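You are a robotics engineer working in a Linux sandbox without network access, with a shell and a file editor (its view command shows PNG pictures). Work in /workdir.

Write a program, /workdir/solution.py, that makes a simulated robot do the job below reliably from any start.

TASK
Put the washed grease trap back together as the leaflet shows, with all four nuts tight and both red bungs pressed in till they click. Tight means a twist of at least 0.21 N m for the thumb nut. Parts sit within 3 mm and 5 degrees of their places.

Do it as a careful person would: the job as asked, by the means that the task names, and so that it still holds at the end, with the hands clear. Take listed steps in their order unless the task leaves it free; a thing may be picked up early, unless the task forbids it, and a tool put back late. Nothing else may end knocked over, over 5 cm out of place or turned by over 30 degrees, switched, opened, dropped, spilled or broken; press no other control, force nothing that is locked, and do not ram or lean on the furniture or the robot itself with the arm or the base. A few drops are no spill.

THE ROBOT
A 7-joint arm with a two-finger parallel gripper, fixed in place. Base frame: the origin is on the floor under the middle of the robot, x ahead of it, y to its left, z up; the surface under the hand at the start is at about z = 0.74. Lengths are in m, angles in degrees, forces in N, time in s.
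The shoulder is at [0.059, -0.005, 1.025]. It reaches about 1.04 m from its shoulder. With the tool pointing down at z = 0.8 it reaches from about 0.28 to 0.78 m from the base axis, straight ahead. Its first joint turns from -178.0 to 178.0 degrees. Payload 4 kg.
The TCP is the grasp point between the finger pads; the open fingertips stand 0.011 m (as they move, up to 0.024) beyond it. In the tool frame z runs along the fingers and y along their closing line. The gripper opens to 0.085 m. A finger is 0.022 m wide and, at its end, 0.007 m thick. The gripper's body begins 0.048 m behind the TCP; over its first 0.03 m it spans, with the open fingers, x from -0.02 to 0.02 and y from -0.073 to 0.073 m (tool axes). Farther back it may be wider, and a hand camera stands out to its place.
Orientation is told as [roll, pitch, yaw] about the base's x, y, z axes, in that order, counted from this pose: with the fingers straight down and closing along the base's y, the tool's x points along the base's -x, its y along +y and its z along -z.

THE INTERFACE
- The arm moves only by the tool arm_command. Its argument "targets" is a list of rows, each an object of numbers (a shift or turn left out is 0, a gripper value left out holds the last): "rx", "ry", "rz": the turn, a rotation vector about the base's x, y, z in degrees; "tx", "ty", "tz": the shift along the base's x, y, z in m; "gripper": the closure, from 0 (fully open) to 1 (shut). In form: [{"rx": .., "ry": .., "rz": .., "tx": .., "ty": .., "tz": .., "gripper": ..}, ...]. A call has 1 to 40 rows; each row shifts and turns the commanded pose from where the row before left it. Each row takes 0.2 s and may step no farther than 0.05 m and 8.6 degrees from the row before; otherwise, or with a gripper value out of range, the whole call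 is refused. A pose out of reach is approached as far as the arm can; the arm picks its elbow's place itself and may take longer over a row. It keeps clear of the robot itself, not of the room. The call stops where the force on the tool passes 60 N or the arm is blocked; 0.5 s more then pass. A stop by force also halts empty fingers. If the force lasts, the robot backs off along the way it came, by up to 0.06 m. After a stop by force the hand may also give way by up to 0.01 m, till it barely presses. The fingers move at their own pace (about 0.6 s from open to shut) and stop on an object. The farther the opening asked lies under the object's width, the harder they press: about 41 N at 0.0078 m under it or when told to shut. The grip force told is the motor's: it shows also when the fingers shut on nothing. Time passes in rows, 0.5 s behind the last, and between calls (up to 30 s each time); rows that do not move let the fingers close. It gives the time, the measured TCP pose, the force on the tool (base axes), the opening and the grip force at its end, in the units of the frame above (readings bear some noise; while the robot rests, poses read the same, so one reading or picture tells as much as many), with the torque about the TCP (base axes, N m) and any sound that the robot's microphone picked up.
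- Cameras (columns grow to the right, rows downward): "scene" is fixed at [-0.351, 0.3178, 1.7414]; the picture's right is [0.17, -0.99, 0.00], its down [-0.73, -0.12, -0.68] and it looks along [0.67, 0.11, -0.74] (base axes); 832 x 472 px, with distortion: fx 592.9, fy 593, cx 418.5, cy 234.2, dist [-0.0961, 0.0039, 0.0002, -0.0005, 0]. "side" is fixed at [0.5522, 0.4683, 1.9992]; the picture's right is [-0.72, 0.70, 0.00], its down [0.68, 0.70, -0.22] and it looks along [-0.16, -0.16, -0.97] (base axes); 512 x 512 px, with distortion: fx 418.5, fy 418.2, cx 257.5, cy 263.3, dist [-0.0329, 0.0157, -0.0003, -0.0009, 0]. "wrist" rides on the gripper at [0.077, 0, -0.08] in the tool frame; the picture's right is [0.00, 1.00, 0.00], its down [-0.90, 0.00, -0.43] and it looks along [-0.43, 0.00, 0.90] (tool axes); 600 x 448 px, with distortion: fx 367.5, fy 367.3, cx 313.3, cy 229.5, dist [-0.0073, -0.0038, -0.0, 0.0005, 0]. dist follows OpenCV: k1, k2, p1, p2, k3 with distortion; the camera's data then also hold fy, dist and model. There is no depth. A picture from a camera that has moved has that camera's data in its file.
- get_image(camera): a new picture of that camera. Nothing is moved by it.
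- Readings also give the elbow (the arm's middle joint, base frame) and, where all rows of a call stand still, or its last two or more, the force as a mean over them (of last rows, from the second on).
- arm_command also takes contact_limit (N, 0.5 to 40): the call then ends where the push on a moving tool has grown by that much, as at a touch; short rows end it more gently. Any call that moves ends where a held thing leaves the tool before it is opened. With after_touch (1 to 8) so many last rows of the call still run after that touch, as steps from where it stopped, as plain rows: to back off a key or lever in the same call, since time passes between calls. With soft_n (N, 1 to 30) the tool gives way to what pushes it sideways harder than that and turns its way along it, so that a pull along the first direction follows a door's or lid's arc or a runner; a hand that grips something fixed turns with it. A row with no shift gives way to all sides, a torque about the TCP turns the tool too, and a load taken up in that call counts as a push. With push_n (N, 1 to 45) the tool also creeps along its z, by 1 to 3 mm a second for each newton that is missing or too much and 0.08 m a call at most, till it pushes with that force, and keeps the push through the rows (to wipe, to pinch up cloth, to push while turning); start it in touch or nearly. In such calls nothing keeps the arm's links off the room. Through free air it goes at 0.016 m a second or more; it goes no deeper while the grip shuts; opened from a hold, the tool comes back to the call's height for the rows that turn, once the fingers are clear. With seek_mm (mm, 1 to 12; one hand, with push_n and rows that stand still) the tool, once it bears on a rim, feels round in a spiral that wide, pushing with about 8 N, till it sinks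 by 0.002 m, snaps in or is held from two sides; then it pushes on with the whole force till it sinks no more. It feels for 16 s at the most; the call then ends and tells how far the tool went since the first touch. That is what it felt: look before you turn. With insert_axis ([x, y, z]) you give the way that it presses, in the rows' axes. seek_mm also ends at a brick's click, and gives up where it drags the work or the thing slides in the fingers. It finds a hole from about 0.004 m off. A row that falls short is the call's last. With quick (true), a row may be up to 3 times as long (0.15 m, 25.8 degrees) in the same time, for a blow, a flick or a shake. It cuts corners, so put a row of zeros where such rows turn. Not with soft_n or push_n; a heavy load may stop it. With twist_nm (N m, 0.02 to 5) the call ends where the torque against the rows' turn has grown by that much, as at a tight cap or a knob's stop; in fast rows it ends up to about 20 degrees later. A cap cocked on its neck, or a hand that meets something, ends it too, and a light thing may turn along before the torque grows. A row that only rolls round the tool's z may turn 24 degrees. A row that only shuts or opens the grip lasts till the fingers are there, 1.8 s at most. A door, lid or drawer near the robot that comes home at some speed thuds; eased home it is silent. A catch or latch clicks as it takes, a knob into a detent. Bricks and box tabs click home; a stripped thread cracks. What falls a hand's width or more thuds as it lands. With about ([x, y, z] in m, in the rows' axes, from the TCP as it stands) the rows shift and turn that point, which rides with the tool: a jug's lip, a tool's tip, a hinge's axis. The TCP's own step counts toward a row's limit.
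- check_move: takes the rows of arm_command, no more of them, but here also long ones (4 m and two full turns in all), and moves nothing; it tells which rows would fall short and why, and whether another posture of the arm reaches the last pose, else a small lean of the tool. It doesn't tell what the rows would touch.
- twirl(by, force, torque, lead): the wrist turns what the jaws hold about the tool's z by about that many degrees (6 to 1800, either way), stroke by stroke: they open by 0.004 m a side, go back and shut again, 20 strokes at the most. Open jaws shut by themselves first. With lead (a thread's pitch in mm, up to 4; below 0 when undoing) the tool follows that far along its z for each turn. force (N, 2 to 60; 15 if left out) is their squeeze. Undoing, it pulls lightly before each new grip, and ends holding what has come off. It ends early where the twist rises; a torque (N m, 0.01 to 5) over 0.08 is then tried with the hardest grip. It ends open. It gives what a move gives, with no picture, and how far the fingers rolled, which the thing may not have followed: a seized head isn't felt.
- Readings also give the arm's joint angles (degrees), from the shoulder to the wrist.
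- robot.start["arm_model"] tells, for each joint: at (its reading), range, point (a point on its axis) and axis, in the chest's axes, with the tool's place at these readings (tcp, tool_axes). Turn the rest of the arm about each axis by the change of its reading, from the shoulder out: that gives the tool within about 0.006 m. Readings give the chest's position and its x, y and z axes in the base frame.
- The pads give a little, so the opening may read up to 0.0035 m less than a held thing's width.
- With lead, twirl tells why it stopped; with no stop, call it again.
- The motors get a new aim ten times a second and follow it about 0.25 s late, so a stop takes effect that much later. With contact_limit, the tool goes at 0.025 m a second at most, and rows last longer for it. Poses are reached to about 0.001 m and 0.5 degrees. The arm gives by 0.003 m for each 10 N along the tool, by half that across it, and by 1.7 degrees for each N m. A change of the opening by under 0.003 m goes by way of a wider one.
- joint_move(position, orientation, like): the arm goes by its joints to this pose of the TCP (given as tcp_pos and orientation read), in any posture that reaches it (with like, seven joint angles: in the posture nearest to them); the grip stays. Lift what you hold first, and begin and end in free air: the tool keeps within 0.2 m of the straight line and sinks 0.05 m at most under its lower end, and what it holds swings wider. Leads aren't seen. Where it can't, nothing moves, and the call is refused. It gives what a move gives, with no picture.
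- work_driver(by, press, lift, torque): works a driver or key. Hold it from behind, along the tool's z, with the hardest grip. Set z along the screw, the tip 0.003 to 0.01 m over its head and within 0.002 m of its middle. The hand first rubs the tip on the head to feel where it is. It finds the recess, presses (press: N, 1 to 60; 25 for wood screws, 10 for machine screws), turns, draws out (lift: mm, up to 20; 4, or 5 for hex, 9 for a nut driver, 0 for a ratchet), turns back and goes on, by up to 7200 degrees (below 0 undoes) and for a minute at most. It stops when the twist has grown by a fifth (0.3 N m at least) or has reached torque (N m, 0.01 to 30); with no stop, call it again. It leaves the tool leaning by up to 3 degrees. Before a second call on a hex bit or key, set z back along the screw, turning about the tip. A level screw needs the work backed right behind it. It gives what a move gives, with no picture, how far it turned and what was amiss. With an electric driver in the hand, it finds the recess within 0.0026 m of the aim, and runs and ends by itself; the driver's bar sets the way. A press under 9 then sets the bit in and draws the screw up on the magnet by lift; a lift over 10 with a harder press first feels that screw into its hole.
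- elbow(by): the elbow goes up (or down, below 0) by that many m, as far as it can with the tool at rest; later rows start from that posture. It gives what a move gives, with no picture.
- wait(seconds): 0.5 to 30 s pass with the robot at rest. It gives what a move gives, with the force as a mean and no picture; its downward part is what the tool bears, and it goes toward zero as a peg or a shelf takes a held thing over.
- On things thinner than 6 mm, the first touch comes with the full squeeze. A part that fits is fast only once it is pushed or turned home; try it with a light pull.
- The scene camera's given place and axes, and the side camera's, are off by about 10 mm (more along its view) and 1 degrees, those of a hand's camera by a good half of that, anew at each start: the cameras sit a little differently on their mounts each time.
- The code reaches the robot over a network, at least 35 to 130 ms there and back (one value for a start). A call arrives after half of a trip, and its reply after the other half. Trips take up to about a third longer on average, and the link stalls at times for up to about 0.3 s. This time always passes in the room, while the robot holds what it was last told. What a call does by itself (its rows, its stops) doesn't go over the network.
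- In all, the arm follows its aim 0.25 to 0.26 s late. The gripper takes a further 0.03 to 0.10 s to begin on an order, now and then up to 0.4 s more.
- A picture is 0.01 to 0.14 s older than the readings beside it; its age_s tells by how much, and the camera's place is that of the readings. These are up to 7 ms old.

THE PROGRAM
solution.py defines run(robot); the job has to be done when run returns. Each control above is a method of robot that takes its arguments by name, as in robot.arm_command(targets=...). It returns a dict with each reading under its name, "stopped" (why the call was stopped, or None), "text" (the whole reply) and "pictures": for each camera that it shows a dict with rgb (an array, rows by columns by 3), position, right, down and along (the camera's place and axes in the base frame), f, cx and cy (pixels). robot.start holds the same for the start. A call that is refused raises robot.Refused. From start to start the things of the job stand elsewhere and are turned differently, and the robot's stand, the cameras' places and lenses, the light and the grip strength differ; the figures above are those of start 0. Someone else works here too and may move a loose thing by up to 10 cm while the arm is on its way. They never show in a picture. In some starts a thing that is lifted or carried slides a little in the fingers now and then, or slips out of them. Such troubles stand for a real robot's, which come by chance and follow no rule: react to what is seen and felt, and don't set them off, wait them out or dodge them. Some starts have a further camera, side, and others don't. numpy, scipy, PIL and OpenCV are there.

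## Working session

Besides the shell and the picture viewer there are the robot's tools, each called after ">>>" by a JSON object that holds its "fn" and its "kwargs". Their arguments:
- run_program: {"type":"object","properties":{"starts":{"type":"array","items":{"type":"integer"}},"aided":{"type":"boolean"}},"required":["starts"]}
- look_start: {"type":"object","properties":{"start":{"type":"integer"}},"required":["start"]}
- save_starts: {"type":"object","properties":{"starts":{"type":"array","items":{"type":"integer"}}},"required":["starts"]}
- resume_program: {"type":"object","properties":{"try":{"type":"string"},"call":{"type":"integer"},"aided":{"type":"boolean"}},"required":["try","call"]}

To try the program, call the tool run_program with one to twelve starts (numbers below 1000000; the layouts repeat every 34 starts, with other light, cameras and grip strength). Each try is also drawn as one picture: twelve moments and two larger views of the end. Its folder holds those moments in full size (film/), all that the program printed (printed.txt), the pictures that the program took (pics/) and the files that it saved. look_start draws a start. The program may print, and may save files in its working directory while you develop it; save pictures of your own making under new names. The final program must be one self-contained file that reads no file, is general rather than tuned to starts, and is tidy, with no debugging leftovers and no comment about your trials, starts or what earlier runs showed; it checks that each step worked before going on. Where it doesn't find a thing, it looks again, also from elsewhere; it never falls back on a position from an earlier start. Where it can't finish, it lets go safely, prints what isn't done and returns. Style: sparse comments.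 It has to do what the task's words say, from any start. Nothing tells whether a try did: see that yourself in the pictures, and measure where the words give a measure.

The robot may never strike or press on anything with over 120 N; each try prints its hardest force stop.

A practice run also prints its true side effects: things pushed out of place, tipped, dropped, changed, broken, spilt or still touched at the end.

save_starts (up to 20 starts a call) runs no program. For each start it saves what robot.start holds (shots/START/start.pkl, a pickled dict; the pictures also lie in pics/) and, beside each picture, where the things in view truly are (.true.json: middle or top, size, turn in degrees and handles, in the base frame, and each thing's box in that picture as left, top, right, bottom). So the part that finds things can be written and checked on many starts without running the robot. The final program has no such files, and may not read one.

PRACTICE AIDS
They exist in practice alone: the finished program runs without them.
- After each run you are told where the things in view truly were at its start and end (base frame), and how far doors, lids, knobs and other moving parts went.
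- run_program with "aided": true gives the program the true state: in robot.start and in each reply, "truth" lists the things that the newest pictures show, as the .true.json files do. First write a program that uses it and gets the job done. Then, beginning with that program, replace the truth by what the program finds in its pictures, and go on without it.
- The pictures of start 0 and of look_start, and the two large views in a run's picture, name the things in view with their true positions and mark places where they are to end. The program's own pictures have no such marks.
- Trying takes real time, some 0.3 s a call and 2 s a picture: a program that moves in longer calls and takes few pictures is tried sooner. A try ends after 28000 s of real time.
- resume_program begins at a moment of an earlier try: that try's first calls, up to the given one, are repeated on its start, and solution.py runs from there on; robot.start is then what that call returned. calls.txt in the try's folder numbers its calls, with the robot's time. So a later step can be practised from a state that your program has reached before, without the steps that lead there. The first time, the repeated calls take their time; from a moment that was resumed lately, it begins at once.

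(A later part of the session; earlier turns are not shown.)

```bash
cd /workdir && wc -l src/*.py && ls tools
```

```text
    94 src/a_core.py
   335 src/b_shapes.py
   354 src/c_vision.py
   222 src/d_arm.py
   370 src/e_scene.py
   428 src/f_hand.py
   228 src/g_job.py
    63 src/z_debug.py
  2094 total
base0.py
base1.py
build.py
ed.py
ev.sh
lib.py
meas.py
mont.py
offplan.py
offsurvey.py
op.sh
plan.py
pr.sh
reach.py
res.py
show.py
slides.py
t.sh
tab.py
world.py
```

```bash
cd /workdir && cat src/a_core.py src/b_shapes.py
```

```text
"""Reassembles the grease trap in the leaflet's order, guided by the hand camera and by touch."""
import collections
import copy
import functools
import itertools

import cv2
import numpy as np
from scipy.spatial.transform import Rotation

MM = 0.001
X, Y, Z = np.eye(3)
TABLE = 0.74
FINGERS_DOWN = np.diag([-1.0, 1.0, -1.0, 1.0])


class Failed(Exception):
    """A step did not work out."""


class Slipped(Failed):
    """The held part has left the fingers."""


# ---------------------------------------------------------------- poses (4 x 4, metres, degrees)

def shift(offset):
    pose = np.eye(4)
    pose[:3, 3] = offset
    return pose


def turn(vector):
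    pose = np.eye(4)
    pose[:3, :3] = cv2.Rodrigues(np.radians(np.asarray(vector, float)))[0]
    return pose


def stand(x, y, z, yaw=0.0):
    return shift((x, y, z)) @ turn(Z * yaw)


def raised(pose, height):
    return shift(Z * height) @ pose


def swing(point, vector):
    return shift(point) @ turn(vector) @ shift(-np.asarray(point))


def inverse(pose):
    back = np.eye(4)
    back[:3, :3] = pose[:3, :3].T
    back[:3, 3] = -pose[:3, 3] @ pose[:3, :3]
    return back


def apply(pose, points):
    return np.asarray(points) @ pose[:3, :3].T + pose[:3, 3]


def turn_between(a, b):
    return Rotation.from_matrix(b[:3, :3] @ a[:3, :3].T).as_rotvec(degrees=True)


def heading(vector):
    return np.degrees(np.arctan2(vector[1], vector[0]))


def slant(pose):
    return np.degrees(np.arccos(np.clip(pose[2, 2], -1, 1)))


def wrap(angle, period=360):
    return (angle + period / 2) % period - period / 2


def norm(vectors):
    return np.linalg.norm(vectors, axis=-1)


def unit(vectors):
    return vectors / (norm(vectors)[..., None] + 1e-12)


def first(pair):
    return pair[0]


def tool_axes(yaw, tilt=0.0, roll=0.0):
    """Tool orientation whose camera looks toward yaw; a negative tilt raises the camera."""
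    return turn(Z * yaw) @ turn(X * roll) @ turn(-Y * tilt) @ FINGERS_DOWN


# ---------------------------------------------------------------- shapes (drawn in mm)

class Shape:
    """Edges, coloured skin and solid blocks of a thing; its origin is the middle of its foot."""

    def __init__(self, name, level=0, period=180, colour=None):
        self.name, self.level, self.period, self.colour = name, level * MM, period, colour
        self.edges = np.zeros((0, 13))  # point, tangent, two face normals, radius of a round flank
        self.skin = np.zeros((0, 6))    # point, normal
        self.solids = np.zeros((0, 7))  # middle, half size, corner radius

    def add_edges(self, points, tangents, face, other, radius=0.0):
        columns = np.broadcast_arrays(points * MM, tangents, face, other)
        self.edges = np.vstack([self.edges, np.c_[np.hstack(columns), np.full(len(points), radius * MM)]])

    def paint(self, points, normals):
        self.skin = np.vstack([self.skin, np.hstack(np.broadcast_arrays(np.asarray(points) * MM, normals))])

    def line(self, a, b, face=Z, other=Z, step=6, radius=0.0):
        a, b = np.array(a, float), np.array(b, float)
        count = max(2, round(norm(b - a) / step))
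        points = a + np.outer((np.arange(count) + 0.5) / count, b - a)
        self.add_edges(points, unit(b - a), face, other, radius)

    def rod(self, a, b, radius, step=4):
        for side in (radius, -radius):
            self.line(a, b, 0 * Z, 0 * Z, step, side)

    def frame(self, hx, hy, z, face=Z, corner=0, step=6):
        for out, along, away, half in ((X, Y, hx, hy), (-X, Y, hx, hy), (Y, X, hy, hx), (-Y, X, hy, hx)):
            middle = out * away + Z * z
            self.line(middle - along * (half - corner), middle + along * (half - corner), face, out, step)

    def ring(self, radius, z, face=Z, x=0, y=0, hole=False):
        out = circle(28 if radius > 6 else 14)
        self.add_edges(out * radius + (x, y, z), np.cross(Z, out), face, face if hole else out)

    def block(self, hx, hy, z0, z1, x=0, y=0, corner=0):
        solid = np.array([x, y, (z0 + z1) / 2, hx, hy, (z1 - z0) / 2, corner])
        self.solids = np.vstack([self.solids, solid * MM])

    def drum(self, radius, z0, z1, x=0, y=0, painted=True, ends=(-1, 1)):
        for end in ends:
            self.ring(radius, z1 if end > 0 else z0, end * Z, x, y)
        self.rod((x, y, z0), (x, y, z1), radius)
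        self.block(radius, radius, z0, z1, x, y, radius)
        for share in (0.3, 0.7) if painted else ():
            self.paint(circle(12) * radius + (x, y, z0 + share * (z1 - z0)), circle(12))

    def disc(self, radius, z, face=Z):
        self.paint(circle(12) * radius + Z * z, face)

    @property
    def height(self):
        return (self.solids[:, 2] + self.solids[:, 5]).max(initial=0)

    @property
    def extent(self):
        return norm(np.abs(self.solids[:, :3]) + self.solids[:, 3:6]).max()

    @property
    def balls(self):
        return np.vstack([np.c_[self.edges[::2, :3], np.abs(self.edges[::2, 12])], np.zeros(4)])


def circle(count):
    angles = np.arange(count) * 2 * np.pi / count
    return np.c_[np.cos(angles), np.sin(angles), np.zeros(count)]


def grid(*axes):
    return np.array(list(itertools.product(*axes)), float)


RIM = 117
STUDS = grid((-143.5, 143.5), (-55.2, 55.2))
PORTS = (-88.1, 88.1)
SLOTS = {"black": -47, "blue": 4, "orange": 51}
SOCKETS = {"cartridge": -21.7, "standpipe": 89.9}
LEAFLET_RULES = (0, 8, 96, 184)
LEAFLET_LEAN = shift(Z * 3 * MM) @ turn(-61 * Y)


def tank_shape():
    shape = Shape("tank", RIM, colour="dark")
    shape.frame(156, 83, RIM)
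    shape.frame(156, 83, RIM - 3, -Z)
    shape.frame(127.4, 72.5, RIM)
    shape.paint(grid((-142, 142), range(-40, 41, 10), [RIM]), Z)
    for x, y in STUDS:
        shape.rod((x, y, RIM + 3), (x, y, RIM + 18), 4)
        shape.block(4, 4, RIM, RIM + 19.3, x, y, 4)
    for side in (-1, 1):
        shape.block(14.2, 83, RIM - 5, RIM, x=side * 141.8)
        shape.block(156, 5.15, RIM - 5, RIM, y=side * 77.85)
        shape.block(2, 76.7, 0, RIM, x=side * 129.6)
        shape.block(131.6, 2, 0, RIM, y=side * 74.7)
        shape.block(54, 5, 0, 100, x=2, y=side * 68.5)
    shape.block(131.6, 76.7, 0, 7)
    shape.block(15, 15, 7, 24, SOCKETS["cartridge"], 0, 15)
    shape.block(20, 20, 7, 24, SOCKETS["standpipe"], 0, 20)
    shape.block(15, 18, 78, 112, x=-146)
    shape.block(15, 20, 8, 50, x=146)
    return shape


def fittings_shape():
    """The sockets and rails, which tell the tank's two ends apart."""
    shape = Shape("fittings")
    for x, radius in ((SOCKETS["cartridge"], 15), (SOCKETS["standpipe"], 20)):
        shape.ring(radius, 24, x=x)
        shape.ring(radius - 2.5, 24, x=x)
    for x, offset, side in itertools.product(SLOTS.values(), (-3, 3), (-1, 1)):
        shape.line((x + offset, side * 63, 20), (x + offset, side * 63, 90), -side * Y, -side * Y, 10)
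    return shape


def lid_shape():
    shape = Shape("lid", 3, colour="pale")
    shape.frame(156, 83, 3)
    shape.block(156, 83, 0, 3)
    shape.block(44.6, 4.6, 3, 43.1)
    shape.rod((-32, 0, 38.5), (32, 0, 38.5), 4.6)
    shape.paint(grid(range(-120, 121, 40), (-60, -35, 35, 60), [3]), Z)
    for x, y in STUDS:
        shape.ring(4.8, 3, x=x, y=y, hole=True)
    for x in PORTS:
        shape.ring(16.5, 8, x=x)
        shape.ring(12.9, 8, x=x, hole=True)
        shape.block(16.5, 16.5, 3, 8, x, 0, 16.5)
        shape.rod((np.sign(x) * 40, 0, 10), (np.sign(x) * 40, 0, 30), 4.6)
    return shape


def basket_shape():
    shape = Shape("basket", 69.6, colour="grey")
    shape.frame(34.7, 68.7, 69.6, corner=6)
    shape.frame(32.3, 65.1, 0, -Z, corner=6, step=12)
    shape.rod((0, -58, 97.2), (0, 58, 97.2), 3, 6)
    shape.block(34.7, 68.7, 0, 69.6)
    shape.block(3, 68, 94.2, 100.2)
    shape.paint(grid((-20, 20), range(-50, 51, 20), [69.6]), Z)
    return shape


def baffle_shape(colour, outline):
    """The outline is half of the plate's face, from the top of its middle round to the foot."""
    shape = Shape(colour + " baffle", max(z for y, z in outline if y == 71), colour=colour)
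    corners = np.array([(0, -y, z) for y, z in outline[::-1]] + [(0, y, z) for y, z in outline], float)
    faces = unit(np.cross(X, np.roll(corners, -1, axis=0) - corners))
    for index, corner in enumerate(corners):
        shape.line(corner - X, corner + X, faces[index - 1], faces[index], 0.4)
    for side in (-X, X):
        for a, b, face in zip(corners, np.roll(corners, -1, axis=0), faces):
            shape.line(a + 2 * side, b + 2 * side, face, side)
        shape.paint(grid([0], range(-60, 61, 20), (shape.level / MM - 5, shape.level / MM - 12)) + 2 * side, side)
    shape.block(2, 71, 0, shape.level / MM)
    shape.block(2, outline[0][0], 50, 102)
    return shape


def standpipe_shape():
    shape = Shape("standpipe", 66, 0, "pale")
    shape.drum(16, 0, 66)
    shape.ring(13, 66, hole=True)
    shape.ring(13, 0, -Z, hole=True)
    return shape


def cartridge_shape():
    shape = Shape("cartridge", 88, 0, "yellow")
    shape.drum(11.8, 0, 71.7, ends=[-1])
    shape.drum(12.4, 71.7, 88, painted=False)
    shape.paint(circle(12) * 11.8 + Z * 9, circle(12))
    return shape


def bell_shape():
    shape = Shape("bell", 44, 0, "slate")
    shape.drum(27.3, 0, 44)
    shape.drum(7.7, 44, 66, painted=False, ends=[1])
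    shape.disc(18, 44)
    return shape


def collar_shape():
    shape = Shape("collar", 9, 0, "pale")
    shape.drum(9, 0, 9, painted=False)
    for z, face in ((9, Z), (0, -Z)):
        shape.ring(4.2, z, face, hole=True)
        shape.disc(6.6, z, face)
    return shape


def nut_shape():
    shape = Shape("nut", 15, 0, "brass")
    shape.drum(14, 4, 15, painted=False)
    shape.block(8.5, 8.5, 0, 4, corner=8.5)
    for radius, z, face in ((4.3, 15, Z), (4.3, 0, -Z), (8.5, 0, -Z)):
        shape.ring(radius, z, face, hole=True)
    shape.disc(9.5, 15)
    shape.disc(11, 4, -Z)
    return shape


def bung_shape():
    shape = Shape("bung", 21, 0, "red")
    shape.drum(16, 8.8, 21)
    shape.block(12.5, 12.5, 0, 8.8, corner=12.5)
    shape.ring(12.5, 0, -Z, hole=True)
    shape.disc(9, 21)
    shape.disc(7, 0, -Z)
    return shape


def tray_shape(hy):
    shape = Shape("tray", 13.5, colour="green")
    shape.frame(170.5, hy, 13.5, corner=15, step=12)
    shape.paint(grid(range(-150, 151, 30), (12 - hy, hy - 12), [4]), Z)
    shape.block(170.5, hy, 0, 4)
    for side in (-1, 1):
        shape.block(1.5, hy, 0, 14, x=side * 169)
        shape.block(170.5, 1.5, 0, 14, y=side * (hy - 1.5))
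    return shape


def bench_shape():
    """The table, from the middle of its front edge, with the wall at its right."""
    shape = Shape("bench", 0, 360)
    shape.line((0, -600, 0), (0, 600, 0), step=15)
    for y in (-600, 600):
        shape.line((0, y, 0), (450, y, 0), step=15)
    shape.block(400, 600, -40, 0, x=400)
    shape.block(1000, 100, -700, 1500, x=400, y=-700)
    return shape


def leaflet_shape():
    """The board with its printed grid, x running up from its foot."""
    shape = Shape("leaflet")
    for x in LEAFLET_RULES:
        shape.line((x, -200, 0), (x, 200, 0), step=12)
    for y in (-210, -201, -100, 0, 100, 201, 210):
        shape.line((96 if y == -100 else 8, y, 0), (270, y, 0), step=12)
    shape.block(152, 212, -4, 0, x=150)
    return shape


def fingertips_shape():
    """The open fingertips' edges in the tool's frame."""
    shape = Shape("fingertips")
    for side, (a, b) in itertools.product(grid([1], (-1, 1), [1]), (
            ((9.4, 44, 8.68), (9.4, 48, 8.68)), ((-6, 43.25, 11), (7, 43.25, 11)), ((11, 44.2, -6), (11, 44.2, 6)),
            ((11, 49.2, 3), (11, 49.2, 7)), ((-11, 42.77, -7), (-11, 42.77, 5)))):
        shape.line(a * side, b * side, 0 * Z, 0 * Z, norm(np.subtract(a, b)) / 25)
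    return shape


def marks():
    rule, stud, port = Shape("rule"), Shape("stud", period=0), Shape("port", period=0)
    rule.line((0, -200, 0), (0, 200, 0))
    stud.rod((0, 0, RIM + 4), (0, 0, RIM + 18.4), 3.9, 1)
    stud.block(3.9, 3.9, RIM, RIM + 19, corner=3.9)
    stud.ring(3.1, RIM + 19.3)
    stud.ring(3.9, RIM + 18.4)
    for radius in (12.9, 16.5):
        port.ring(radius, RIM + 8)
    return rule, stud, port


BENCH, LEAFLET, FINGERTIPS = bench_shape(), leaflet_shape(), fingertips_shape()
RULE, STUD, PORT = marks()
TRAYS = [tray_shape(hy) for hy in (125.5, 115, 62.8)]
TANK, FITTINGS, LID, BASKET = tank_shape(), fittings_shape(), lid_shape(), basket_shape()
STANDPIPE, CARTRIDGE, BELL = standpipe_shape(), cartridge_shape(), bell_shape()
COLLAR, NUT, BUNG = collar_shape(), nut_shape(), bung_shape()
ORANGE = baffle_shape("orange", [(71, 102), (71, 0), (47, 0), (47, 32)])
BLUE = baffle_shape("blue", [(20, 102), (20, 60), (71, 60), (71, 0)])
BLACK = baffle_shape("black", [(71, 102), (71, 0)])


class Thing:
    def __init__(self, shape, pose):
        self.shape, self.pose = shape, pose

    @property
    def place(self):
        return self.pose[:3, 3]

    @property
    def middle(self):
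        return apply(self.pose, Z * self.shape.height / 2)

    def spans(self):
        """The lowest and the highest point of each block."""
        solids, up = self.shape.solids, self.pose[2, :3]
        half = (solids[:, 3:6] - solids[:, 6:] * (1, 1, 0)) @ np.abs(up) + solids[:, 6] * norm(up[:2])
        middle = apply(self.pose, solids[:, :3])[:, 2]
        return middle - half, middle + half

    @property
    def bottom(self):
        return self.spans()[0].min()

    def distance(self, points, above=-1.0):
        """Signed distance of points from those blocks of the thing that reach above a height."""
        solids = self.shape.solids
        over = np.abs(apply(inverse(self.pose), points)[..., None, :] - solids[:, :3]) - solids[:, 3:6]

        def corner(a, b):
            return np.hypot(np.maximum(a, 0), np.maximum(b, 0)) + np.minimum(np.maximum(a, b), 0)

        radius = solids[:, 6]
        distances = corner(corner(over[..., 0] + radius, over[..., 1] + radius) - radius, over[..., 2])
        return distances.min(-1, initial=1.0, where=self.spans()[1] > np.asarray(above)[..., None])

    def hides(self, points, eye):
        solids, back = self.shape.solids, inverse(self.pose)
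        start = apply(back, points)[:, None] - solids[:, :3]
        ray = ((eye - points) @ self.pose[:3, :3])[:, None] + 1e-9
        half = solids[:, 3:6] - 0.8 * MM
        sides = (-half - start) / ray, (half - start) / ray
        enter, leave = np.minimum(*sides).max(-1), np.maximum(*sides).min(-1)
        square = (ray[..., :2] ** 2).sum(-1)
        nearest = np.clip(-(start * ray)[..., :2].sum(-1) / square, np.maximum(enter, 0), leave)
        within = norm(start[..., :2] + nearest[..., None] * ray[..., :2]) < half[:, 0]
        return ((leave > np.maximum(enter, 0)) & (enter < 1) & (within | (solids[:, 6] == 0))).any(-1)


def resting(shape, angle):
    """The pose of a part that is tipped by an angle and touches the floor, its middle over the origin."""
    pose = turn(Y * angle) @ shift(-Z * shape.height / 2)
    return raised(pose, -Thing(shape, pose).bottom)
```

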